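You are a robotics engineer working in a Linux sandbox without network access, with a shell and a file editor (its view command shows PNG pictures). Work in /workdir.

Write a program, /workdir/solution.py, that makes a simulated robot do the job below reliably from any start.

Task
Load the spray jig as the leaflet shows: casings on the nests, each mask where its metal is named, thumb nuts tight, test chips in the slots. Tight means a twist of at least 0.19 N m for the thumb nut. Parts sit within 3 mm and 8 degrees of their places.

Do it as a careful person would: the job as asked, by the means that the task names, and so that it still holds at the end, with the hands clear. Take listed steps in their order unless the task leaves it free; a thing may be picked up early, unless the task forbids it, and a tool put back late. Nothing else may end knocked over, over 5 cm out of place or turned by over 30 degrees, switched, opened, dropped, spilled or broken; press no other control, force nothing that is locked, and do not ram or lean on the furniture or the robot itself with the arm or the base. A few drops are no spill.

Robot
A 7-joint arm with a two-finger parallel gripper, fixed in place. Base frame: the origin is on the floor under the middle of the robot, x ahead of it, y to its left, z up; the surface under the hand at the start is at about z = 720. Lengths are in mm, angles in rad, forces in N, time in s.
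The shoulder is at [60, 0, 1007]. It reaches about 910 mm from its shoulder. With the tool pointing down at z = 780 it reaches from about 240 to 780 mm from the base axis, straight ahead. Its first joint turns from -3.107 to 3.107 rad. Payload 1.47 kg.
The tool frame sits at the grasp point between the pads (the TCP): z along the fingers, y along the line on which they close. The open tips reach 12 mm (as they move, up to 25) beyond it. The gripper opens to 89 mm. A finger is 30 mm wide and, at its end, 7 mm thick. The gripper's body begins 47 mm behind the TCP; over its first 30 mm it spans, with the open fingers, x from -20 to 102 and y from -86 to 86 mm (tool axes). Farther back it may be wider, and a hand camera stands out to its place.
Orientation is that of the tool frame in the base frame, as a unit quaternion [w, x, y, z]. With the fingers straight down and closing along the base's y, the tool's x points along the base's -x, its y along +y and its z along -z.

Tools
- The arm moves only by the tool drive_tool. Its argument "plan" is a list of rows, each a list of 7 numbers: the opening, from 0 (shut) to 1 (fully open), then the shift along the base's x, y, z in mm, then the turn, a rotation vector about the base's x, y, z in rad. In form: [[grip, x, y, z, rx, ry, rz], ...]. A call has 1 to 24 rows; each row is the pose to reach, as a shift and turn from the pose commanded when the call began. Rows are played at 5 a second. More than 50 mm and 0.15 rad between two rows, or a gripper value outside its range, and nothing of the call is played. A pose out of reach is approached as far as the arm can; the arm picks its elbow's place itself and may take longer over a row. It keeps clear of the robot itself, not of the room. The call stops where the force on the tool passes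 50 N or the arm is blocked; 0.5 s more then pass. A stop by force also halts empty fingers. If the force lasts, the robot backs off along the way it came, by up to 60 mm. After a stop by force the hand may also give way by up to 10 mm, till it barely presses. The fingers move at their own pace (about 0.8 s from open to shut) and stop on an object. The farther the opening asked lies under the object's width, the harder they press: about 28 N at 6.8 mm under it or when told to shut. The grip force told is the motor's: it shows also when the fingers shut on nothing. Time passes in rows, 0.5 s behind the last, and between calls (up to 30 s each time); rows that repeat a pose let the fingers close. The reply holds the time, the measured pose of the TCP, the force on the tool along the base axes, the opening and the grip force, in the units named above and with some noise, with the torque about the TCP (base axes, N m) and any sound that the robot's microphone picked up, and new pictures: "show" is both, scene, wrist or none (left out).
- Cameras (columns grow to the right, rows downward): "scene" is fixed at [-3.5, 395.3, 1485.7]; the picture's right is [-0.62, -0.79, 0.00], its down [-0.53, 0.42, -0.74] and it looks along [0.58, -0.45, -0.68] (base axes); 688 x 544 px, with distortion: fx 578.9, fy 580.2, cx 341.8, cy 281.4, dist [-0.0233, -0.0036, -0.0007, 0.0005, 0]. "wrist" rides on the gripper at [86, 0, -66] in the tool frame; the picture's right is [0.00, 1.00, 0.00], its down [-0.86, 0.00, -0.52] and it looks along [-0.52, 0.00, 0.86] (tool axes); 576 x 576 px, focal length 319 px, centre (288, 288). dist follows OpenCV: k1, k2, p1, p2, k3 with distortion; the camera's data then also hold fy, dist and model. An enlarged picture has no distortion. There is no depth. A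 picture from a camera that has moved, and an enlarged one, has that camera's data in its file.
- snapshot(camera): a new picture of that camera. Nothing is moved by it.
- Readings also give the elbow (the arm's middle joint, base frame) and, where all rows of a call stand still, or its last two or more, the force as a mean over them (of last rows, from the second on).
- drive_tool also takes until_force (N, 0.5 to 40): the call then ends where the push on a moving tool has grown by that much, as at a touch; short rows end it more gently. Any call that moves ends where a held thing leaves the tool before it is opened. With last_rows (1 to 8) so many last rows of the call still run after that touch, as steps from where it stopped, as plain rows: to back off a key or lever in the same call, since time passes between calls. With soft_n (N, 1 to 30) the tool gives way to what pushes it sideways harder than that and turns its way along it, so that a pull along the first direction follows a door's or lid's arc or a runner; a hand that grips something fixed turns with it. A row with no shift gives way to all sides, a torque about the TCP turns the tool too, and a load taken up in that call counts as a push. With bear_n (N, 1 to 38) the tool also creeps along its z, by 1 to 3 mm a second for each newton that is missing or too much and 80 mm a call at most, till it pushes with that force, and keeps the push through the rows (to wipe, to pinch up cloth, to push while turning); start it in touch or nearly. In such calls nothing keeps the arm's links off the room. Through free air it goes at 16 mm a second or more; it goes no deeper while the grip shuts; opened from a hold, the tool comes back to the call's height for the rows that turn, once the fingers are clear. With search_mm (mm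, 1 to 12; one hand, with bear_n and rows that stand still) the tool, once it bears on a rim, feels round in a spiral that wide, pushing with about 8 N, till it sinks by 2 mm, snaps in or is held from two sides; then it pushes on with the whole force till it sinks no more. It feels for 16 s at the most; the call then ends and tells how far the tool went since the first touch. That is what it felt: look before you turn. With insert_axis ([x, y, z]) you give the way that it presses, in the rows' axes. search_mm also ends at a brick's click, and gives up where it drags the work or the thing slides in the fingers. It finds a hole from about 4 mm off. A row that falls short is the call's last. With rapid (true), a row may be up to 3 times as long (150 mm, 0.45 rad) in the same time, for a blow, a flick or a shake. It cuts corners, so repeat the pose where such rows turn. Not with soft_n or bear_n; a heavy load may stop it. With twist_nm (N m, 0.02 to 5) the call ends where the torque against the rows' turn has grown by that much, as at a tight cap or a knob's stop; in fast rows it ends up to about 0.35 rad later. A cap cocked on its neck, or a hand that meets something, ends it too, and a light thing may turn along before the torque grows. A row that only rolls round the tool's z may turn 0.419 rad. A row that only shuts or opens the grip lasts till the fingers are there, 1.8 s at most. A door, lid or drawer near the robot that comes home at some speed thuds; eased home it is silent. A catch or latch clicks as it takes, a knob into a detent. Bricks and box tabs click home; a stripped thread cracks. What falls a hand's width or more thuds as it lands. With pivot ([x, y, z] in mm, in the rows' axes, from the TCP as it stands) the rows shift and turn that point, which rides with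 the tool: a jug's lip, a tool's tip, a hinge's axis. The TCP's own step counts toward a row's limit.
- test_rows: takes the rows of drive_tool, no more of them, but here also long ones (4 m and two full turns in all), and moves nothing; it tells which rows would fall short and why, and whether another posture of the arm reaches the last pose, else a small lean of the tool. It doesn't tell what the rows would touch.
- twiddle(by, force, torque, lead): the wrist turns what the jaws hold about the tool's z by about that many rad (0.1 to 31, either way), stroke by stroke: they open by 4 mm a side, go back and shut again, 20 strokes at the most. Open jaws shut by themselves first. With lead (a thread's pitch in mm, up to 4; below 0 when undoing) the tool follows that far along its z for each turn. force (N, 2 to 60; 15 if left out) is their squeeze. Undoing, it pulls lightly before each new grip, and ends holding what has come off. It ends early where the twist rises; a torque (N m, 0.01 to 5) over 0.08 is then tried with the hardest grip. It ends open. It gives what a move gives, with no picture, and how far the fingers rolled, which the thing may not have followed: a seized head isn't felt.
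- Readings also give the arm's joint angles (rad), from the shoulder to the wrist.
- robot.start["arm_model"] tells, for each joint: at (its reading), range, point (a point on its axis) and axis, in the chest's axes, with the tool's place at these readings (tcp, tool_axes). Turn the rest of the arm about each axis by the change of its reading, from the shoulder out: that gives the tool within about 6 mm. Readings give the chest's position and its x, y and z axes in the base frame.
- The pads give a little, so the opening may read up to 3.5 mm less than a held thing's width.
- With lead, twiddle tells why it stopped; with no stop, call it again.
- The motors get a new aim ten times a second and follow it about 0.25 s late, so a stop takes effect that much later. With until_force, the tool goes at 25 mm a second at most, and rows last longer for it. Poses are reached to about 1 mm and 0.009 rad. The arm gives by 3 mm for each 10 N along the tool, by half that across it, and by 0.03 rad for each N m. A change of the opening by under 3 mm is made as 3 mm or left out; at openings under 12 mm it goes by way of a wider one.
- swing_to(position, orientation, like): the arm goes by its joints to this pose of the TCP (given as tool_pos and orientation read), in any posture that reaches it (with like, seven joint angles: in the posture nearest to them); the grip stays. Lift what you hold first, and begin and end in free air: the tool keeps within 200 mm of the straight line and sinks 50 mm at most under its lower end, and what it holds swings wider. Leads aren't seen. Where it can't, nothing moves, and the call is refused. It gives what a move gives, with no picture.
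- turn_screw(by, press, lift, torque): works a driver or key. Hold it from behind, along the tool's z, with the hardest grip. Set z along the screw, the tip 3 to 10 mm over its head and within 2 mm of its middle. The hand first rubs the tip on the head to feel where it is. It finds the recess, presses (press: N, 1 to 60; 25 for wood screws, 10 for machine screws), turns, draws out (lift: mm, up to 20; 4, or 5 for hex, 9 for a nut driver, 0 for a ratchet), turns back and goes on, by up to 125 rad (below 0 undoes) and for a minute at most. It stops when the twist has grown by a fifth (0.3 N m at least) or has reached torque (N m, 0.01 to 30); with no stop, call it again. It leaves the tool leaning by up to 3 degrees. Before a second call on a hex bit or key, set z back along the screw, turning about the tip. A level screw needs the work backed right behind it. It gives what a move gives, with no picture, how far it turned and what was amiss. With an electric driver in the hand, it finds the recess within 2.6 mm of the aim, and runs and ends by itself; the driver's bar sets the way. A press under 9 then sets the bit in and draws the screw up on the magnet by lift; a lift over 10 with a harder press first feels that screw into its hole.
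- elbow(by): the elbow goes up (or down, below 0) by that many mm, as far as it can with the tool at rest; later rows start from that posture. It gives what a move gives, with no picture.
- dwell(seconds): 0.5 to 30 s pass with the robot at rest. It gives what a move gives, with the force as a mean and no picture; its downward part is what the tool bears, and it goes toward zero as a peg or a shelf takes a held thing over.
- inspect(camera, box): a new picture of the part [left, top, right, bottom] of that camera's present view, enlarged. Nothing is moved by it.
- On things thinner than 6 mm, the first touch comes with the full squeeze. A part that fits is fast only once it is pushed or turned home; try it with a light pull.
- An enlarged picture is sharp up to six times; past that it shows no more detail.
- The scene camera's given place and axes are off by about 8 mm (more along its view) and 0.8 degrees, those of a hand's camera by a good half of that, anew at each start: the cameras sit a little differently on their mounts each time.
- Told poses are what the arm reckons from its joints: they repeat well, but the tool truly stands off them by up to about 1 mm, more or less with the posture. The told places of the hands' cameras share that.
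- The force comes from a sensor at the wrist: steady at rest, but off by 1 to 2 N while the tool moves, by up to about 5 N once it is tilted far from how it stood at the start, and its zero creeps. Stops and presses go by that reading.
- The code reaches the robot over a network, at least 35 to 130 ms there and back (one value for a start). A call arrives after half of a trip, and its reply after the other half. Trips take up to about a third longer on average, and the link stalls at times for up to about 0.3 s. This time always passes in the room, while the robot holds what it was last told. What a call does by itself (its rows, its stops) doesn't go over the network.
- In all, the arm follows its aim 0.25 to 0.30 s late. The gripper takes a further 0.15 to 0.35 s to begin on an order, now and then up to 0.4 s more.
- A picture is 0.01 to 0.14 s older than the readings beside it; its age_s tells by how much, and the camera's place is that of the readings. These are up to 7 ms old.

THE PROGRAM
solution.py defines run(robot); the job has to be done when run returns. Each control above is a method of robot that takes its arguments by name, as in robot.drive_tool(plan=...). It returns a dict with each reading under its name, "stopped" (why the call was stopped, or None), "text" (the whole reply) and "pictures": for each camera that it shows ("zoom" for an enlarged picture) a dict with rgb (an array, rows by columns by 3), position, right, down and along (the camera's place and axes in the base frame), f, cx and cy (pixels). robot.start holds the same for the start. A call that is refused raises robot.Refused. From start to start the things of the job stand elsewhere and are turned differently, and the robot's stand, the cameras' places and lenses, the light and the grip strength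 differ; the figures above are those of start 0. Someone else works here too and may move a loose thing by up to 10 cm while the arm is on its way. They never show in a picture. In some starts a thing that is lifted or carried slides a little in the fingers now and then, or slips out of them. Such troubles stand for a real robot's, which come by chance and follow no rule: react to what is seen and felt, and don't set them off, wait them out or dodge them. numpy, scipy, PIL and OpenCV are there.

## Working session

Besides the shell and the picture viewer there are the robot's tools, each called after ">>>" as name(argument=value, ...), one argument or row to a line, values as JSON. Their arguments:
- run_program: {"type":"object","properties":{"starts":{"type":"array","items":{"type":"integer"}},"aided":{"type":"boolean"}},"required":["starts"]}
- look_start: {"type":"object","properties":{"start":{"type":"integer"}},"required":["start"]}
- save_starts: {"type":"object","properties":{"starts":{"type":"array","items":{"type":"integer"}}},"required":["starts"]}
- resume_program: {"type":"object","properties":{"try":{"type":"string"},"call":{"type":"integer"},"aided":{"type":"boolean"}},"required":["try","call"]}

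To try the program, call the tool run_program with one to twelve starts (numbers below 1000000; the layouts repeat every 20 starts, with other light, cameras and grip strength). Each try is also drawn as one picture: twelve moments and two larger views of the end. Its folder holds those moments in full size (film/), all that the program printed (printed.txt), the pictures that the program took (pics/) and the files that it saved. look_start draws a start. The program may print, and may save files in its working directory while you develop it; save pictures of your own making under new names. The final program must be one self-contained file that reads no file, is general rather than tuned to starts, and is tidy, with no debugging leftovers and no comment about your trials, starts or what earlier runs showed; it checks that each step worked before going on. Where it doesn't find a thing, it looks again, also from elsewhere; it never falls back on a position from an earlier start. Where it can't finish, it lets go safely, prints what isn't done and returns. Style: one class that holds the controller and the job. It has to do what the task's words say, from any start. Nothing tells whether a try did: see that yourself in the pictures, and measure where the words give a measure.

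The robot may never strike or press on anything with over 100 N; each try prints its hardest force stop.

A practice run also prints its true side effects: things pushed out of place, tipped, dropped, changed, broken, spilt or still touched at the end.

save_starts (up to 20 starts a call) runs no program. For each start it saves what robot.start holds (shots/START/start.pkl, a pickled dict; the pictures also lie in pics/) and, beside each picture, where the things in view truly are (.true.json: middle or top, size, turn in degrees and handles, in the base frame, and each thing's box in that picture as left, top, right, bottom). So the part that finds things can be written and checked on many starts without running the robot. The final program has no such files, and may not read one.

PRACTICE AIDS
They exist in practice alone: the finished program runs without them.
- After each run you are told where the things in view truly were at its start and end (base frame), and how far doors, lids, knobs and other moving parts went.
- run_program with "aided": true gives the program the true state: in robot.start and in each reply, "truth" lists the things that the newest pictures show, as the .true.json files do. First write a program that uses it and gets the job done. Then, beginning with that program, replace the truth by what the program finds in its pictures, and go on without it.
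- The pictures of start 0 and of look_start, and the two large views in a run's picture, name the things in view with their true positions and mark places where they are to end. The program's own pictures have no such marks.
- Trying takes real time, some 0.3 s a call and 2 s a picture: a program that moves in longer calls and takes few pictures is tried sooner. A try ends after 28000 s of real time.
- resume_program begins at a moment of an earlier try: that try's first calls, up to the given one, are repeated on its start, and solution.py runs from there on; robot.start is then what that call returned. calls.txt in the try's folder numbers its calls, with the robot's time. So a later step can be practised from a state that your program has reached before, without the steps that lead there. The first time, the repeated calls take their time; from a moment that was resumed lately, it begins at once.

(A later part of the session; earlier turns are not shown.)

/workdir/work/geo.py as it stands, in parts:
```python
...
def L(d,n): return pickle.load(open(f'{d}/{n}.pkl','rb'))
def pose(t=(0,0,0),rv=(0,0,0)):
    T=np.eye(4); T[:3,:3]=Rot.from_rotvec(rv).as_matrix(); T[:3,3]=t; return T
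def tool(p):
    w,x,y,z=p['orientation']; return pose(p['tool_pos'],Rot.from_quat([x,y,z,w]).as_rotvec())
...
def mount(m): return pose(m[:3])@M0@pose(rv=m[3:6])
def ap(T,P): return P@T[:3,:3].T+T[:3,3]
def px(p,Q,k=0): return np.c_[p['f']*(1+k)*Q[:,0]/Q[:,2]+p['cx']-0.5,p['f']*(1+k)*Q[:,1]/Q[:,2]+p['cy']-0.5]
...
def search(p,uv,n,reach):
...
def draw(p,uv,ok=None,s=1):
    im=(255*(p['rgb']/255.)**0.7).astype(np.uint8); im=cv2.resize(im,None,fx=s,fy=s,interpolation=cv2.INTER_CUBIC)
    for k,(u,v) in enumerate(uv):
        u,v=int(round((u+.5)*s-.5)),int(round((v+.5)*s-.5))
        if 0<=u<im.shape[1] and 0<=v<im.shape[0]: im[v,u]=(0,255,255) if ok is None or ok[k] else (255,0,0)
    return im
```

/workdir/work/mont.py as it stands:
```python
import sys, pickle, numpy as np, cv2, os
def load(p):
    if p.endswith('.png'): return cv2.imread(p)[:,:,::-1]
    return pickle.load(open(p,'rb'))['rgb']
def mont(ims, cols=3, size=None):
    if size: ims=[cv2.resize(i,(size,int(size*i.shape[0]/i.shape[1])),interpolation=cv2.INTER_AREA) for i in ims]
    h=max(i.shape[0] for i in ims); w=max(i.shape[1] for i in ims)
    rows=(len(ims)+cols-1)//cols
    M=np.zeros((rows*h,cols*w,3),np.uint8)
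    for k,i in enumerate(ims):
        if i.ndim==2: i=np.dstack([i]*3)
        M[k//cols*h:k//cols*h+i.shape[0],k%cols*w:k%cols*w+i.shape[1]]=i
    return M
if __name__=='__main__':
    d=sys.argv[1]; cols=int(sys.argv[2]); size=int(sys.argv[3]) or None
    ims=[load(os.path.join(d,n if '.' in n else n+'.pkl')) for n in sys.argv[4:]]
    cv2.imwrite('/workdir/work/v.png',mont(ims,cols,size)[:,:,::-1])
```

```bash
cd /workdir; cat > work/fitparts.py <<'EOF'
from geo import *
import geo
m=[-0.6015,-0.2173,9.19,-0.0005,-0.00384,0.0012]
def feat(p):
    if 'ft' not in p:
        r=cv2.GaussianBlur(p['rgb'].astype('f4'),(0,0),0.8)/128; y=r@np.array([.3,.59,.11],'f4'); p['ft']=np.dstack([y,2.5*(r[...,0]-r[...,1]),2.0*(r[...,2]-r[...,1])])
    return p['ft']
geo.feat=feat
def fit(P,shape,x,names,steps=(2,1.5,1,.7,.5,.5),free=None):
    x=np.array(x,float); n=len(P); x=np.r_[x,np.zeros(3*n)]; k=len(names)
    def uvs(x,i): return px(P[i],ap(np.linalg.inv(pose(x[k+3*i:][:3])@tool(P[i])@mount(m))@pose(x[:3],[0,0,x[3]]),shape(*x[4:k])))
    for mm in steps:
        obs=[]
        for i,p in enumerate(P):
            uv=uvs(x,i); h=cv2.convexHull(uv.astype('f4'),returnPoints=False)[:,0]; g=np.roll(h,-1); A=[];B=[];t=[]
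            for a,b in zip(h,g):
                c=int(round(np.linalg.norm(uv[a]-uv[b])/3)); A+=[a]*c;B+=[b]*c;t+=list((np.arange(c)+.5)/max(c,1))
            t=np.array(t)[:,None]; q=uv[A]*(1-t)+uv[B]*t; d=uv[B]-uv[A]; d/=np.linalg.norm(d,axis=1)[:,None]; nn=np.c_[-d[:,1],d[:,0]]
            off,ok=search(p,q,nn,max(2,round(mm*p['f']/150))); obs.append((A,B,t,q+nn*off[:,None],nn,ok))
        def res(x):
            o=[]
            for i,(A,B,t,q,nn,ok) in enumerate(obs):
                uv=uvs(x,i); o.append(((uv[A]*(1-t)+uv[B]*t-q)*nn).sum(1)[ok]*150/P[i]['f'])
            return np.concatenate(o+[x[k:]*1])
        for _ in range(3):
            r=res(x); J=np.array([(res(x+e*1e-4)-r)/1e-4 for e in np.eye(len(x))]).T
            w=1/(1+(r/(0.3*mm))**2); w[-3*n:]=1; x=x-np.linalg.solve(J.T@(J*w[:,None])+1e-2*np.eye(len(x)),J.T@(w*r))
    print(dict(zip(names,x[:k].round(2).tolist())),np.median(abs(r)).round(3))
    return [draw(P[i],o[3],o[5]) for i,o in enumerate(obs)]
def casing(hw,r,rt,ln,h,z1,ins,draft):
    out=[]
    for z,i in ((0,0),(z1,draft),(z1+(h-z1)*.7,draft+ins*.3),(h,draft+ins)):
        for c,rr,a0 in (((ln/2-rt,0),rt,-60),((-ln/2+r,hw-r),r,60),((-ln/2+r,r-hw),r,180)):
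            a=np.radians(a0+np.arange(7)*20); out.append(np.c_[c[0]+(rr-i)*np.cos(a),c[1]+(rr-i)*np.sin(a),np.full(7,z)])
    return np.vstack(out)
def boxv(a,b,h): return np.array([[i*a/2,j*b/2,k*h] for i in(-1,1) for j in(-1,1) for k in(0,1)])
def cyl(r,h): a=np.radians(np.arange(0,360,10)); return np.vstack([np.c_[r*np.cos(a),r*np.sin(a),np.full(36,z)] for z in (0,h)])
d='runs/003_start0'
ims=fit([L(d,'cas%d'%k) for k in range(6)],casing,[585,219.5,728,np.radians(176),16,9,4,35,15,12,3,0],'x y z a hw r rt ln h z1 ins draft'.split())
e='runs/006_start0'; f='runs/005_start0'; g='runs/002_start0'
i2=fit([L(e,'npre0'),L(e,'nnear0'),L(g,'mask')],lambda r:cyl(r,16),[540,-315.5,728,0,13],'x y z a r'.split())
i3=fit([L(f,'mpre0'),L(f,'mnear0'),L(g,'mask')],lambda a,b:boxv(a,b,22),[665,-317.5,728,0.02,104,54],'x y z a l w'.split())
i4=fit([L(g,'chipz'),L(g,'chip'),L(e,'ppre0'),L(e,'ppre1'),L(d,'pre')],lambda a,b:boxv(a,b,18),[510,254.5,728,0,22,100],'x y z a l w'.split(),steps=(4,3,2,1,.7,.5))
cv2.imwrite('work/v.png',mont([ims[2],ims[5],i4[0]],3)[:,:,::-1])
EOF
python3 work/fitparts.py; python3 - <<'EOF'
import sys; sys.path.insert(0,'/workdir/work')
from geo import *
m=[-0.6015,-0.2173,9.19,-0.0005,-0.00384,0.0012]
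def rect(p,cx,cy,z,hx,hy,s):
    X,Y=np.meshgrid(np.arange(cx+hx,cx-hx,-1/s),np.arange(cy+hy,cy-hy,-1/s),indexing='ij')
    uv=px(p,ap(np.linalg.inv(tool(p)@mount(m)),np.stack([X,Y,np.full_like(X,z)],-1).reshape(-1,3))).reshape(*X.shape,2).astype('f4')
    return cv2.remap(p['rgb'],uv[...,0],uv[...,1],cv2.INTER_LINEAR)
for k,(n,y) in enumerate((('copper',-317.5),('brass',-402.5),('steel',-487.5))):
    im=rect(L('runs/005_start0',f'mnear{k}'),665,y,750,45,22,5); g=cv2.cvtColor(im,cv2.COLOR_RGB2GRAY)
    nn,lab,st,c=cv2.connectedComponentsWithStats((g<55).astype('u1'))
    print(n,[((45-c[i][1]/5).round(1),(22-c[i][0]/5).round(1),st[i][3]/5,st[i][2]/5) for i in range(1,nn) if st[i][4]>100])
EOF
```

```text
{'x': 584.96, 'y': 219.8, 'z': 728.12, 'a': 3.07, 'hw': 16.06, 'r': 9.11, 'rt': 4.08, 'ln': 35.17, 'h': 15.02, 'z1': 10.85, 'ins': 3.32, 'draft': 0.0} 0.018
{'x': 540.18, 'y': -315.49, 'z': 727.7, 'a': 0.05, 'r': 12.7} 0.14
{'x': 665.23, 'y': -317.29, 'z': 728.41, 'a': 0.02, 'l': 103.29, 'w': 53.72} 0.041
{'x': 510.61, 'y': 255.06, 'z': 728.26, 'a': 0.0, 'l': 23.83, 'w': 99.86} 0.058
copper [(np.float64(24.3), np.float64(0.6), np.float64(18.2), np.float64(18.2)), (np.float64(-7.9), np.float64(-16.4), np.float64(62.4), np.float64(16.6)), (np.float64(-0.2), np.float64(0.1), np.float64(7.8), np.float64(8.0)), (np.float64(-24.6), np.float64(-0.3), np.float64(18.0), np.float64(18.4))]
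brass [(np.float64(21.6), np.float64(-5.8), np.float64(8.0), np.float64(8.0)), (np.float64(21.1), np.float64(7.2), np.float64(8.0), np.float64(8.0)), (np.float64(-0.2), np.float64(-0.1), np.float64(7.2), np.float64(7.2)), (np.float64(-21.4), np.float64(-7.4), np.float64(8.4), np.float64(8.4)), (np.float64(-21.8), np.float64(5.6), np.float64(8.2), np.float64(8.0))]
steel [(np.float64(32.5), np.float64(-1.2), np.float64(4.0), np.float64(13.6)), (np.float64(24.5), np.float64(-1.0), np.float64(4.0), np.float64(21.8)), (np.float64(16.5), np.float64(-0.8), np.float64(4.0), np.float64(21.6)), (np.float64(0.1), np.float64(-0.2), np.float64(7.2), np.float64(7.2)), (np.float64(-16.5), np.float64(0.3), np.float64(4.4), np.float64(22.0)), (np.float64(-24.5), np.float64(0.5), np.float64(4.6), np.float64(22.2)), (np.float64(-32.4), np.float64(0.8), np.float64(4.2), np.float64(14.0))]
```

View /workdir/work/v.png

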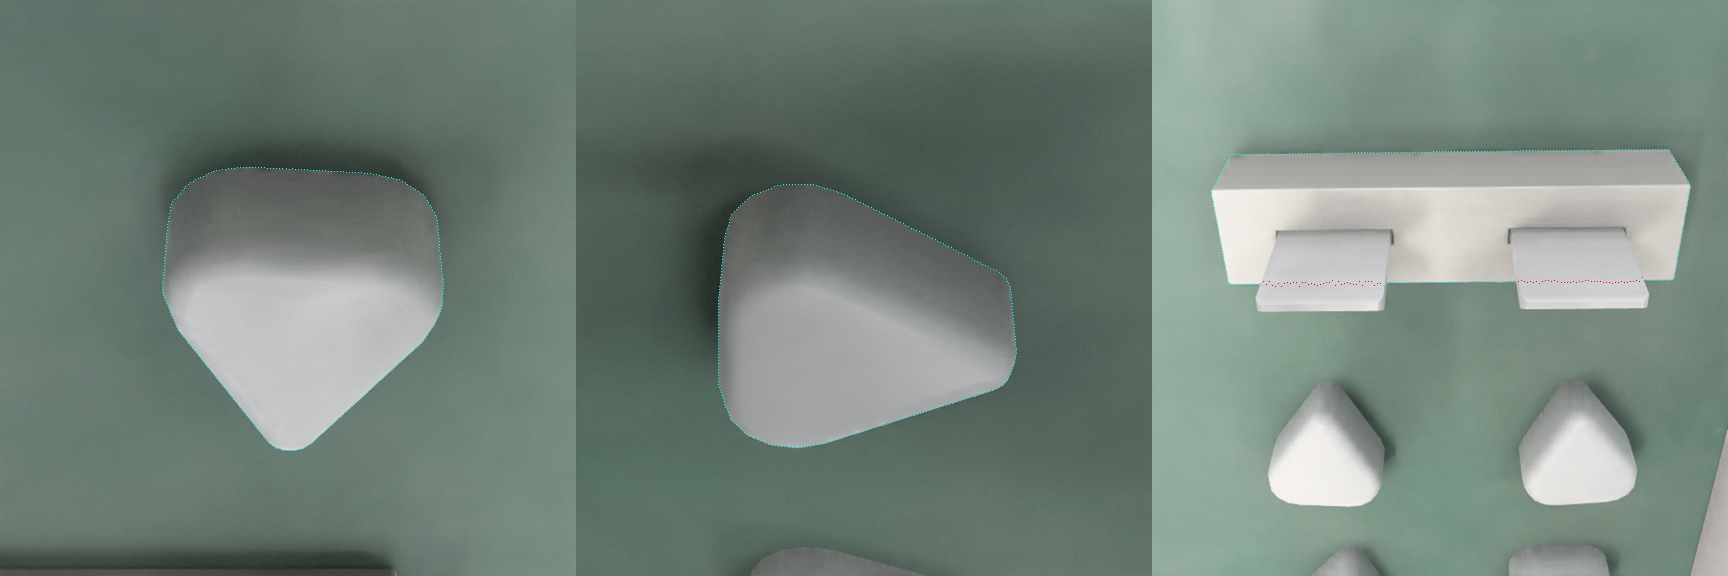

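```bash
cd /workdir && ls && ls work runs && cat work/base.py work/exph.py work/geo.py
```

```text
pics
runs
shots
solution.py
start0
work
runs:
002_start0
003_start0
004_start8
005_start0
006_start0
007_start0
008_start1
008_start12
008_start2
008_start3
008_start4
008_start5
008_start7
008_start9

work:
all.txt
ba.py
base.py
exp1.py
exp2.py
exp3.py
exp4.py
exph.py
fitjig.py
fitparts.py
geo.py
m0.png
m1.png
m2.png
m3.png
m4.png
mont.py
rect.py
top.png
v.png
v1.png
import numpy as np, cv2, pickle
from scipy.spatial.transform import Rotation as Rot
np.set_printoptions(precision=2, suppress=True)
def down(yaw=0.0, pitch=0.0):
    return Rot.from_euler('z', yaw) * Rot.from_euler('y', pitch) * Rot.from_quat([0, 1, 0, 0])
class B:
    def __init__(s, robot):
        s.r = robot; s.last = robot.start; s.grip = 1.0; s.sync(); s.quiet = False
    def sync(s): s.cp = s.p; s.cR = s.R
    @property
    def p(s): return np.array(s.last['tool_pos'], float)
    @property
    def R(s):
        w, x, y, z = s.last['orientation']; return Rot.from_quat([x, y, z, w])
    def go(s, p=None, R=None, grip=None, step=45, hold=0, tag='go', **kw):
        p = s.cp if p is None else np.array(p, float); R = s.cR if R is None else R
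        if grip is not None: s.grip = grip
        for _ in range(5):
            d = p - s.cp; rv = (R * s.cR.inv()).as_rotvec()
            n = max(1, int(np.ceil(max(np.linalg.norm(d) / step, np.linalg.norm(rv) / 0.14))))
            m = min(n, 24 - hold)
            rows = [[s.grip, *(d * (i + 1) / n), *(rv * (i + 1) / n)] for i in range(m)]
            rows += [rows[-1]] * hold
            s.last = s.r.drive_tool(plan=[[float(v) for v in r] for r in rows], **kw)
            s.cp = s.cp + d * m / n; s.cR = Rot.from_rotvec(rv * m / n) * s.cR
            if s.last['stopped'] or 'bear_n' in kw: s.sync(); break
            if m == n: break
        if not s.quiet or s.last['stopped']: s.log(tag, p, R)
        return s.last
    def log(s, tag, p=None, R=None):
        l = s.last
        print(tag, s.p, '' if p is None else f'e {s.p - p} {(s.R * R.inv()).as_rotvec() * 1000}', 'F', l['contact_force'], 'op', l['opening'], l['gripper_force'], 't', l['clock'], (l['stopped'] or '')[:70])
    def keep(s, name, r, cam):
        pickle.dump(dict(r['pictures'][cam], tool_pos=s.last['tool_pos'], orientation=s.last['orientation'], opening=s.last['opening'], truth=r.get('truth')), open(name + '.pkl', 'wb'))
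    def snap(s, name, cam='wrist'):
        r = s.r.snapshot(camera=cam); s.keep(name, r, cam); return r
    def zoom(s, name, box, cam='wrist'):
        r = s.r.inspect(camera=cam, box=box); s.keep(name, r, 'zoom'); return r
def tip(w): return 12 + np.sqrt(55**2 - (w/2 - 9)**2) - 42.04
def things(r): 
    t = r['truth']; return t['things'] if isinstance(t, dict) else t
def near(r, name, p):
    c = [t for t in things(r) if name in t['name']]
    return min(c, key=lambda t: np.linalg.norm(np.array(t['centre'][:2]) - p[:2])) if c else None
def lean_for(p, yaw):
    for lean in np.arange(0, 0.6, 0.02):
        W = np.array(p) - down(yaw, lean).apply([0, 0, 247])
        if np.linalg.norm(W - [60, 0, 1007]) < 700: return lean
    return 0.6
OFF = np.array([0.3, -0.5, 0])
def show(t): return t and (t['centre'], t['yaw'], t['tilt'])
import sys; sys.path.insert(0,'/workdir/work')
import pickle, numpy as np, cv2
from scipy.spatial.transform import Rotation as Rot
from scipy.ndimage import map_coordinates
from scipy.optimize import least_squares
from mont import mont
np.set_printoptions(precision=3,suppress=True,linewidth=160)
def L(d,n): return pickle.load(open(f'{d}/{n}.pkl','rb'))
def pose(t=(0,0,0),rv=(0,0,0)):
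    T=np.eye(4); T[:3,:3]=Rot.from_rotvec(rv).as_matrix(); T[:3,3]=t; return T
def tool(p):
    w,x,y,z=p['orientation']; return pose(p['tool_pos'],Rot.from_quat([x,y,z,w]).as_rotvec())
M0=np.eye(4); a=np.arcsin(0.517); M0[:3,:3]=np.array([[0,1,0],[-np.cos(a),0,-np.sin(a)],[-np.sin(a),0,np.cos(a)]]).T; M0[:3,3]=[86.5,0,-67]
def mount(m): return pose(m[:3])@M0@pose(rv=m[3:6])
def ap(T,P): return P@T[:3,:3].T+T[:3,3]
def px(p,Q,k=0): return np.c_[p['f']*(1+k)*Q[:,0]/Q[:,2]+p['cx']-0.5,p['f']*(1+k)*Q[:,1]/Q[:,2]+p['cy']-0.5]
def feat(p):
    if 'ft' not in p:
        r=cv2.GaussianBlur(p['rgb'].astype('f4'),(0,0),0.8); l=np.log(r+12)
        y=l@np.array([.3,.59,.11],'f4'); p['ft']=np.dstack([y,2.5*(l[...,0]-l[...,1]),2.0*(l[...,2]-l[...,1])])
    return p['ft']
def search(p,uv,n,reach):
    s=np.arange(-reach-1,reach+1.01,0.5); g=(uv[:,None]+n[:,None]*s[None,:,None]).astype('f4')
    pr=cv2.remap(feat(p),g[...,0],g[...,1],cv2.INTER_LINEAR,borderMode=cv2.BORDER_REPLICATE)
    d=np.linalg.norm(pr[:,2:]-pr[:,:-2],axis=2); s=s[1:-1]
    pk=(d[:,1:-1]>=d[:,2:])&(d[:,1:-1]>d[:,:-2]); sc=d[:,1:-1]*pk*np.exp(-0.5*(s[1:-1]/reach)**2)
    i=sc.argmax(1)+1; r=np.arange(len(i)); a,b,c=d[r,i-1],d[r,i],d[r,i+1]
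    off=s[i]+0.25*(a-c)/np.minimum(a-2*b+c,-1e-6)
    ok=(sc.max(1)>0.02)&(uv.min(1)>3)&(uv.max(1)<572)
    return off,ok
def loop(V,z,ns):
    V=np.asarray(V,float); W=np.roll(V,-1,0); P=[];D=[]
    for a,b,n in zip(V,W,ns):
        t=(np.arange(n)+.5)/max(n,1); P.append(a+(b-a)*t[:,None]); D.append(np.tile((b-a)/np.linalg.norm(b-a),(n,1)))
    P=np.vstack(P);D=np.vstack(D); return np.c_[P,np.full(len(P),z)],np.c_[D,np.zeros(len(P))]
def box(cx,cy,hx,hy,z,nx,ny): return loop([(cx-hx,cy-hy),(cx+hx,cy-hy),(cx+hx,cy+hy),(cx-hx,cy+hy)],z,[nx,ny,nx,ny])
def draw(p,uv,ok=None,s=1):
    im=(255*(p['rgb']/255.)**0.7).astype(np.uint8); im=cv2.resize(im,None,fx=s,fy=s,interpolation=cv2.INTER_CUBIC)
    for k,(u,v) in enumerate(uv):
        u,v=int(round((u+.5)*s-.5)),int(round((v+.5)*s-.5))
        if 0<=u<im.shape[1] and 0<=v<im.shape[0]: im[v,u]=(0,255,255) if ok is None or ok[k] else (255,0,0)
    return im
```

```bash
cd /workdir && cat work/fitjig.py work/fitparts.py work/exp4.py work/mont.py; nproc; free -g
```

```text
from geo import *
d='runs/003_start0'
P=[L(d,'c%02d'%k) for k in range(12)]+[L(d,'z%02d'%k) for k in range(12)]+[L(d,'slot%d'%k) for k in range(3)]
G=dict(bx=-5,bhx=63,bhy=150,bz=-29,pitch=84.5,phx=49,phy=24,pz=-25.5,nz=-14.5,nb=14.3,nt=41.5,nw=7,nr=5,sy=137,shx=18,shy=8,sz=-13,ohx=12.3,ohy=1.7,lx=-60,lhx=6,lhy=25,sr=2.3)
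K=list(G)
C=[(tool(p)@M0)[:3,3]-[630,-105.5,767] for p in P]
def sil(e,z,c):
    X,D=e; X=X.copy(); X[((c-X)*np.c_[D[:,1],-D[:,0],D[:,2]]).sum(1)>0,2]=z; return X,D
def jig(g,c):
    g=dict(zip(K,g)); E=[sil(box(g['bx'],0,g['bhx'],g['bhy'],g['bz'],30,60),-39,c)]
    for y in (-g['pitch'],0,g['pitch']):
        E.append(sil(box(0,y,g['phx'],g['phy'],g['pz'],30,16),g['bz'],c)); E.append(box(g['lx'],y,g['lhx'],g['lhy'],g['bz'],4,16))
        a=np.radians(np.arange(0,360,30)); E.append(loop(np.c_[np.cos(a),np.sin(a)]*g['sr']+[0,y],0,[1]*12))
        a=np.radians(np.linspace(60,180,7)); arc=np.c_[g['nb']+g['nr']+g['nr']*np.cos(a),g['nw']+g['nr']*np.sin(a)]
        V=np.vstack([[g['nt'],0],arc,(arc*[1,-1])[::-1]])
        for s in (1,-1): E.append(loop(V*[s,1]+[0,y],g['nz'],[12]+[1]*6+[8]+[1]*6+[12]))
    for y in (-g['sy'],g['sy']):
        E.append(box(0,y,g['shx'],g['shy'],g['sz'],20,8)); E.append(box(0,y,g['ohx'],g['ohy'],g['sz'],16,3))
    return np.vstack([e[0] for e in E]),np.vstack([e[1] for e in E])
n=len(P)
import functools
JG=functools.lru_cache(2000)(lambda g,i:jig(g,C[i])[0])
x=np.r_[630,-106,767,0, -1,0,9,0,-0.005,0,0, list(G.values()), np.zeros(3*n)]
def uvs(x,i,X): 
    T=np.linalg.inv(pose(x[11+len(K)+3*i:][:3])@tool(P[i])@mount(x[4:10]))@pose(x[:3],[0,0,x[3]]); return px(P[i],ap(T,X),x[10])
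for it,mm in enumerate((2,1.5,1,0.7,0.6,0.5)):
    obs=[]
    for i,p in enumerate(P):
        X,D=jig(x[11:11+len(K)],C[i]); uv=uvs(x,i,X); t=uvs(x,i,X+D*.1)-uv; t/=np.linalg.norm(t,axis=1)[:,None]; nn=np.c_[-t[:,1],t[:,0]]
        off,ok=search(p,uv,nn,max(1.5,round(mm*p['f']/200))); obs.append((uv+nn*off[:,None],nn,ok))
    def res(x):
        return np.concatenate([((uvs(x,i,JG(tuple(x[11:11+len(K)]),i))-o[0])*o[1]).sum(1)[o[2]]*200/P[i]['f'] for i,o in enumerate(obs)]+[x[11+len(K):]*2])
    for _ in range(3):
        r=res(x); J=np.array([(res(x+e*1e-4)-r)/1e-4 for e in np.eye(len(x))]).T
        w=1/(1+(r/(0.3*mm))**2); w[-3*n:]=1; x=x-np.linalg.solve(J.T@(J*w[:,None])+1e-6*np.eye(len(x)),J.T@(w*r))
    print(x[:11],np.median(abs(r)))
print(dict(zip(K,np.round(x[11:11+len(K)],2).tolist()))); print(x[11+len(K):].reshape(-1,3).std(0),x[4:11].tolist())
cv2.imwrite('work/v.png',mont([draw(P[i],uvs(x,i,JG(tuple(x[11:11+len(K)]),i)),obs[i][2]) for i in (5,14,19)],3)[:,:,::-1])
from geo import *
import geo
m=[-0.6015,-0.2173,9.19,-0.0005,-0.00384,0.0012]
def feat(p):
    if 'ft' not in p:
        r=cv2.GaussianBlur(p['rgb'].astype('f4'),(0,0),0.8)/128; y=r@np.array([.3,.59,.11],'f4'); p['ft']=np.dstack([y,2.5*(r[...,0]-r[...,1]),2.0*(r[...,2]-r[...,1])])
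    return p['ft']
geo.feat=feat
def fit(P,shape,x,names,steps=(2,1.5,1,.7,.5,.5),free=None):
    x=np.array(x,float); n=len(P); x=np.r_[x,np.zeros(3*n)]; k=len(names)
    def uvs(x,i): return px(P[i],ap(np.linalg.inv(pose(x[k+3*i:][:3])@tool(P[i])@mount(m))@pose(x[:3],[0,0,x[3]]),shape(*x[4:k])))
    for mm in steps:
        obs=[]
        for i,p in enumerate(P):
            uv=uvs(x,i); h=cv2.convexHull(uv.astype('f4'),returnPoints=False)[:,0]; g=np.roll(h,-1); A=[];B=[];t=[]
            for a,b in zip(h,g):
                c=int(round(np.linalg.norm(uv[a]-uv[b])/3)); A+=[a]*c;B+=[b]*c;t+=list((np.arange(c)+.5)/max(c,1))
            t=np.array(t)[:,None]; q=uv[A]*(1-t)+uv[B]*t; d=uv[B]-uv[A]; d/=np.linalg.norm(d,axis=1)[:,None]; nn=np.c_[-d[:,1],d[:,0]]
            off,ok=search(p,q,nn,max(2,round(mm*p['f']/150))); obs.append((A,B,t,q+nn*off[:,None],nn,ok))
        def res(x):
            o=[]
            for i,(A,B,t,q,nn,ok) in enumerate(obs):
                uv=uvs(x,i); o.append(((uv[A]*(1-t)+uv[B]*t-q)*nn).sum(1)[ok]*150/P[i]['f'])
            return np.concatenate(o+[x[k:]*1])
        for _ in range(3):
            r=res(x); J=np.array([(res(x+e*1e-4)-r)/1e-4 for e in np.eye(len(x))]).T
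            w=1/(1+(r/(0.3*mm))**2); w[-3*n:]=1; x=x-np.linalg.solve(J.T@(J*w[:,None])+1e-2*np.eye(len(x)),J.T@(w*r))
    print(dict(zip(names,x[:k].round(2).tolist())),np.median(abs(r)).round(3))
    return [draw(P[i],o[3],o[5]) for i,o in enumerate(obs)]
def casing(hw,r,rt,ln,h,z1,ins,draft):
    out=[]
    for z,i in ((0,0),(z1,draft),(z1+(h-z1)*.7,draft+ins*.3),(h,draft+ins)):
        for c,rr,a0 in (((ln/2-rt,0),rt,-60),((-ln/2+r,hw-r),r,60),((-ln/2+r,r-hw),r,180)):
            a=np.radians(a0+np.arange(7)*20); out.append(np.c_[c[0]+(rr-i)*np.cos(a),c[1]+(rr-i)*np.sin(a),np.full(7,z)])
    return np.vstack(out)
def boxv(a,b,h): return np.array([[i*a/2,j*b/2,k*h] for i in(-1,1) for j in(-1,1) for k in(0,1)])
def cyl(r,h): a=np.radians(np.arange(0,360,10)); return np.vstack([np.c_[r*np.cos(a),r*np.sin(a),np.full(36,z)] for z in (0,h)])
d='runs/003_start0'
ims=fit([L(d,'cas%d'%k) for k in range(6)],casing,[585,219.5,728,np.radians(176),16,9,4,35,15,12,3,0],'x y z a hw r rt ln h z1 ins draft'.split())
e='runs/006_start0'; f='runs/005_start0'; g='runs/002_start0'
i2=fit([L(e,'npre0'),L(e,'nnear0'),L(g,'mask')],lambda r:cyl(r,16),[540,-315.5,728,0,13],'x y z a r'.split())
i3=fit([L(f,'mpre0'),L(f,'mnear0'),L(g,'mask')],lambda a,b:boxv(a,b,22),[665,-317.5,728,0.02,104,54],'x y z a l w'.split())
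i4=fit([L(g,'chipz'),L(g,'chip'),L(e,'ppre0'),L(e,'ppre1'),L(d,'pre')],lambda a,b:boxv(a,b,18),[510,254.5,728,0,22,100],'x y z a l w'.split(),steps=(4,3,2,1,.7,.5))
cv2.imwrite('work/v.png',mont([ims[2],ims[5],i4[0]],3)[:,:,::-1])
def aim(b, target, yaw, lean, dist):
    R = down(yaw, lean); cam = np.array(target) - R.apply([-0.516, 0, 0.856]) * dist
    b.go(cam - R.apply([86, 0, -66]), R, hold=1)
class Lost(Exception): pass
LOG = []
def held(b, name, tag):
    t = near(b.snap(tag), name, b.p)
    if t is None or np.linalg.norm(np.array(t['centre']) - b.p) > 55:
        LOG.append(f'{tag} LOST {show(t)} at {b.p} t={b.last["clock"]} op={b.last["opening"]}')
        raise Lost
    LOG.append(f'{tag} {b.R.inv().apply(np.array(t["centre"]) - b.p).round(0)} yaw {t["yaw"]} tilt {t["tilt"]} F {b.last["gripper_force"]} op {b.last["opening"]} t={b.last["clock"]}')
    return t
def lost(b, tag):
    p = b.p
    b.go(p + [0, 0, 60], grip=1.0); b.go([p[0] - 50, p[1], 880], down(np.pi, 0.3))
    r = b.snap('lost' + tag); LOG.append('   after: ' + str([(t['name'], *show(t)) for t in things(r) if t['tilt'] > 3 or np.linalg.norm(np.array(t['centre'][:2]) - p[:2]) < 70]))
def put(b, t, tag, name, xy, yaw, zb, half, lift, depth, opening):
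    da = yaw - np.radians(t['yaw']) if yaw is not None else 0
    da = (da + np.pi) % (2 * np.pi) - np.pi
    Z = Rot.from_euler('z', da); R = Z * b.cR
    goal = np.array([*xy, zb + half]) + OFF + Z.apply(b.p - (np.array(t['centre']) + OFF))
    b.go([goal[0], goal[1], max(b.cp[2], goal[2] + lift)], R); b.go(goal + [0, 0, lift], R); held(b, name, tag + 'hov')
    b.go(goal + [0, 0, depth], step=10); b.go(goal - [0, 0, 3], step=2, until_force=4)
    LOG.append(f'{tag} down {b.p - goal}')
    if name == 'nut': b.last = b.r.twiddle(by=5, lead=1.0); b.sync()
    b.go(grip=opening, hold=2); b.go(b.cp + [0, 0, 50]); LOG.append(f'{tag} done {show(near(b.snap(tag + "done"), name, goal))}')
def look(b, name, xy, tag, z, yaw, grip):
    xy = np.array(xy, float)
    for i in range(3):
        lean = lean_for([*xy, 755], yaw)
        b.go([xy[0] - 20, xy[1], z], down(yaw, lean), grip=grip)
        t = near(b.snap(tag + 'pre'), name, xy)
        if np.linalg.norm(t['centre'][:2] - xy) < 4: break
        LOG.append(f'{tag} MOVED {xy} {show(t)} t={b.last["clock"]}'); xy = np.array(t['centre'][:2])
    return t, lean
def job(b):
    s = 1 if b.last['joint angles'][6] > 0 else -1
    b.go((b.p + [562, -95, 970]) / 2, down(s * 1.6)); b.go([562, -95, 970], down(np.pi, 0.3), hold=1); b.snap('ov0')
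    J = [625, -105, 740]
    for k, (yaw, lean, dist) in enumerate([(1.7,0,230),(3.14,0.55,210),(3.14,-0.15,210),(4.5,0,230)]):
        aim(b, J, yaw, lean, dist); b.snap(f'cal{k}')
    b.go([562, -345, 970], down(np.pi, 0.3), hold=1); b.snap('ov1')
    b.go([562, 155, 970], down(np.pi, 0.3), hold=1); b.snap('ov2')
    jobs = [((585,220),(-1,-20)),((655,290),(1,-20)),((585,290),(-1,-105)),((725,220),(1,-105)),((655,220),(-1,-190)),((725,290),(1,-190))]
    for k, (xy, (sg, sy)) in enumerate(jobs):
        try:
            t, lean = look(b, 'casing', xy, f'c{k}', 820, np.pi, 0.55); a = np.radians(t['yaw'] + 90)
            g = np.array(t['centre']) * [1, 1, 0] - 8.5 * np.array([np.cos(a), np.sin(a), 0]) + OFF
            R = down(a if sg < 0 else a + np.pi, lean); tcp = g + [0, 0, 730 + 15 * np.sin(lean)] - R.apply([0, 0, 24.5])
            b.go(tcp + [0, 0, 30], R); b.snap(f'c{k}near'); b.go(tcp, step=10); b.go(grip=0.25, hold=2)
            b.go(tcp + [0, 0, 45]); t = held(b, 'casing', f'c{k}held')
            put(b, t, f'c{k}', 'casing', (630 + 28 * sg, sy), -sg * np.pi / 2, 742, 7.5, 31, 14, 0.5)
        except Lost: lost(b, f'c{k}')
    for k, (name, xy, sy) in enumerate((('copper', (665, -317), -190), ('brass', (665, -402), -20), ('steel', (665, -487), -105))):
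        try:
            t, lean = look(b, name, xy, f'm{k}', 840, np.pi, 0.8)
            R = down(np.radians(t['yaw'] + 270), lean); tcp = np.array([*t['centre'][:2], 733 + 10 * np.sin(lean)]) + OFF - R.apply([0, 0, 22])
            b.go(tcp + [0, 0, 35], R); b.snap(f'm{k}near'); b.go(tcp, step=10); b.go(grip=0.4, hold=2)
            b.go(tcp + [0, 0, 50]); t = held(b, name, f'm{k}held')
            put(b, t, f'm{k}', name, (630, sy), -np.pi / 2, 738, 11, 40, 25, 0.75)
        except Lost: lost(b, f'm{k}')
    for k, (xy, sy) in enumerate((((540, -315), -190), ((540, -377), -105), ((540, -439), -20))):
        try:
            t, lean = look(b, 'nut', xy, f'n{k}', 810, np.pi, 0.5)
            tcp = np.array([*t['centre'][:2], 731.5 + 24.8]) + OFF
            b.go(tcp + [0, 0, 25], down(np.pi)); b.snap(f'n{k}near'); b.go(tcp, step=10); b.go(grip=0.15, hold=2)
            b.go(tcp + [0, 0, 60]); t = held(b, 'nut', f'n{k}held')
            put(b, t, f'n{k}', 'nut', (630, sy), None, 767, 8, 15, 3, 0.5)
            b.go(R=down(np.pi))
        except Lost: lost(b, f'n{k}')
    for k, (xy, sy) in enumerate((((510, 230), 32), ((510, 280), -242))):
        try:
            t, lean = look(b, 'chip', xy, f'p{k}', 850, np.pi, 0.3)
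            tcp = np.array([*t['centre'][:2], 758 + 24.4]) + OFF
            b.go(tcp + [0, 0, 25], down(np.radians(t['yaw'] + 180))); b.snap(f'p{k}near'); b.go(tcp, step=10); b.go(grip=0.0, hold=2)
            b.go(tcp + [0, 0, 70], step=15); t = held(b, 'chip', f'p{k}held')
            put(b, t, f'p{k}', 'chip', (630, sy), 0, 740, 20, 26, 17, 0.2)
        except Lost: lost(b, f'p{k}')
    b.go([562, -95, 900], down(np.pi, 0.3), grip=1.0, hold=1); b.snap('end')
def run(robot):
    import traceback, io, contextlib
    b = B(robot); b.quiet = True
    out = io.StringIO()
    try:
        with contextlib.redirect_stdout(out): job(b)
    except Exception: LOG.append(traceback.format_exc())
    open('log.txt', 'w').write('\n'.join(LOG) + '\n' + out.getvalue())
    print('\n'.join(l[:200] for l in LOG if 'LOST' in l or 'MOVED' in l or 'Error' in l))
import sys, pickle, numpy as np, cv2, os
def load(p):
    if p.endswith('.png'): return cv2.imread(p)[:,:,::-1]
    return pickle.load(open(p,'rb'))['rgb']
def mont(ims, cols=3, size=None):
    if size: ims=[cv2.resize(i,(size,int(size*i.shape[0]/i.shape[1])),interpolation=cv2.INTER_AREA) for i in ims]
    h=max(i.shape[0] for i in ims); w=max(i.shape[1] for i in ims)
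    rows=(len(ims)+cols-1)//cols
    M=np.zeros((rows*h,cols*w,3),np.uint8)
    for k,i in enumerate(ims):
        if i.ndim==2: i=np.dstack([i]*3)
        M[k//cols*h:k//cols*h+i.shape[0],k%cols*w:k%cols*w+i.shape[1]]=i
    return M
if __name__=='__main__':
    d=sys.argv[1]; cols=int(sys.argv[2]); size=int(sys.argv[3]) or None
    ims=[load(os.path.join(d,n if '.' in n else n+'.pkl')) for n in sys.argv[4:]]
    cv2.imwrite('/workdir/work/v.png',mont(ims,cols,size)[:,:,::-1])
2
               total        used        free      shared  buff/cache   available
Mem:               3           0           3           0           0           3
Swap:              0           0           0
```

```bash
cd /workdir && python3 work/mont.py runs/008_start1 4 480 ov0 ov1 ov2 cal0 cal1 cal2 cal3 c0pre c0near c0held c0hov c0done; ls runs/008_start1 | head -100 | tr '\n' ' '
```

```text
c0done.pkl c0held.pkl c0hov.pkl c0near.pkl c0pre.pkl c1done.pkl c1held.pkl c1hov.pkl c1near.pkl c1pre.pkl c2done.pkl c2held.pkl c2hov.pkl c2near.pkl c2pre.pkl c3done.pkl c3held.pkl c3hov.pkl c3near.pkl c3pre.pkl c4done.pkl c4held.pkl c4hov.pkl c4near.pkl c4pre.pkl c5done.pkl c5held.pkl c5hov.pkl c5near.pkl c5pre.pkl cal0.pkl cal1.pkl cal2.pkl cal3.pkl calls.txt end.pkl film film.png log.txt m0done.pkl m0held.pkl m0hov.pkl m0near.pkl m0pre.pkl m1done.pkl m1held.pkl m1hov.pkl m1near.pkl m1pre.pkl m2done.pkl m2held.pkl m2hov.pkl m2near.pkl m2pre.pkl n0done.pkl n0held.pkl n0hov.pkl n0near.pkl n0pre.pkl n1done.pkl n1held.pkl n1hov.pkl n1near.pkl n1pre.pkl n2done.pkl n2held.pkl n2hov.pkl n2near.pkl n2pre.pkl ov0.pkl ov1.pkl ov2.pkl p0done.pkl p0held.pkl p0hov.pkl p0near.pkl p0pre.pkl p1done.pkl p1held.pkl p1hov.pkl p1near.pkl p1pre.pkl pics printed.txt solution.py 
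```

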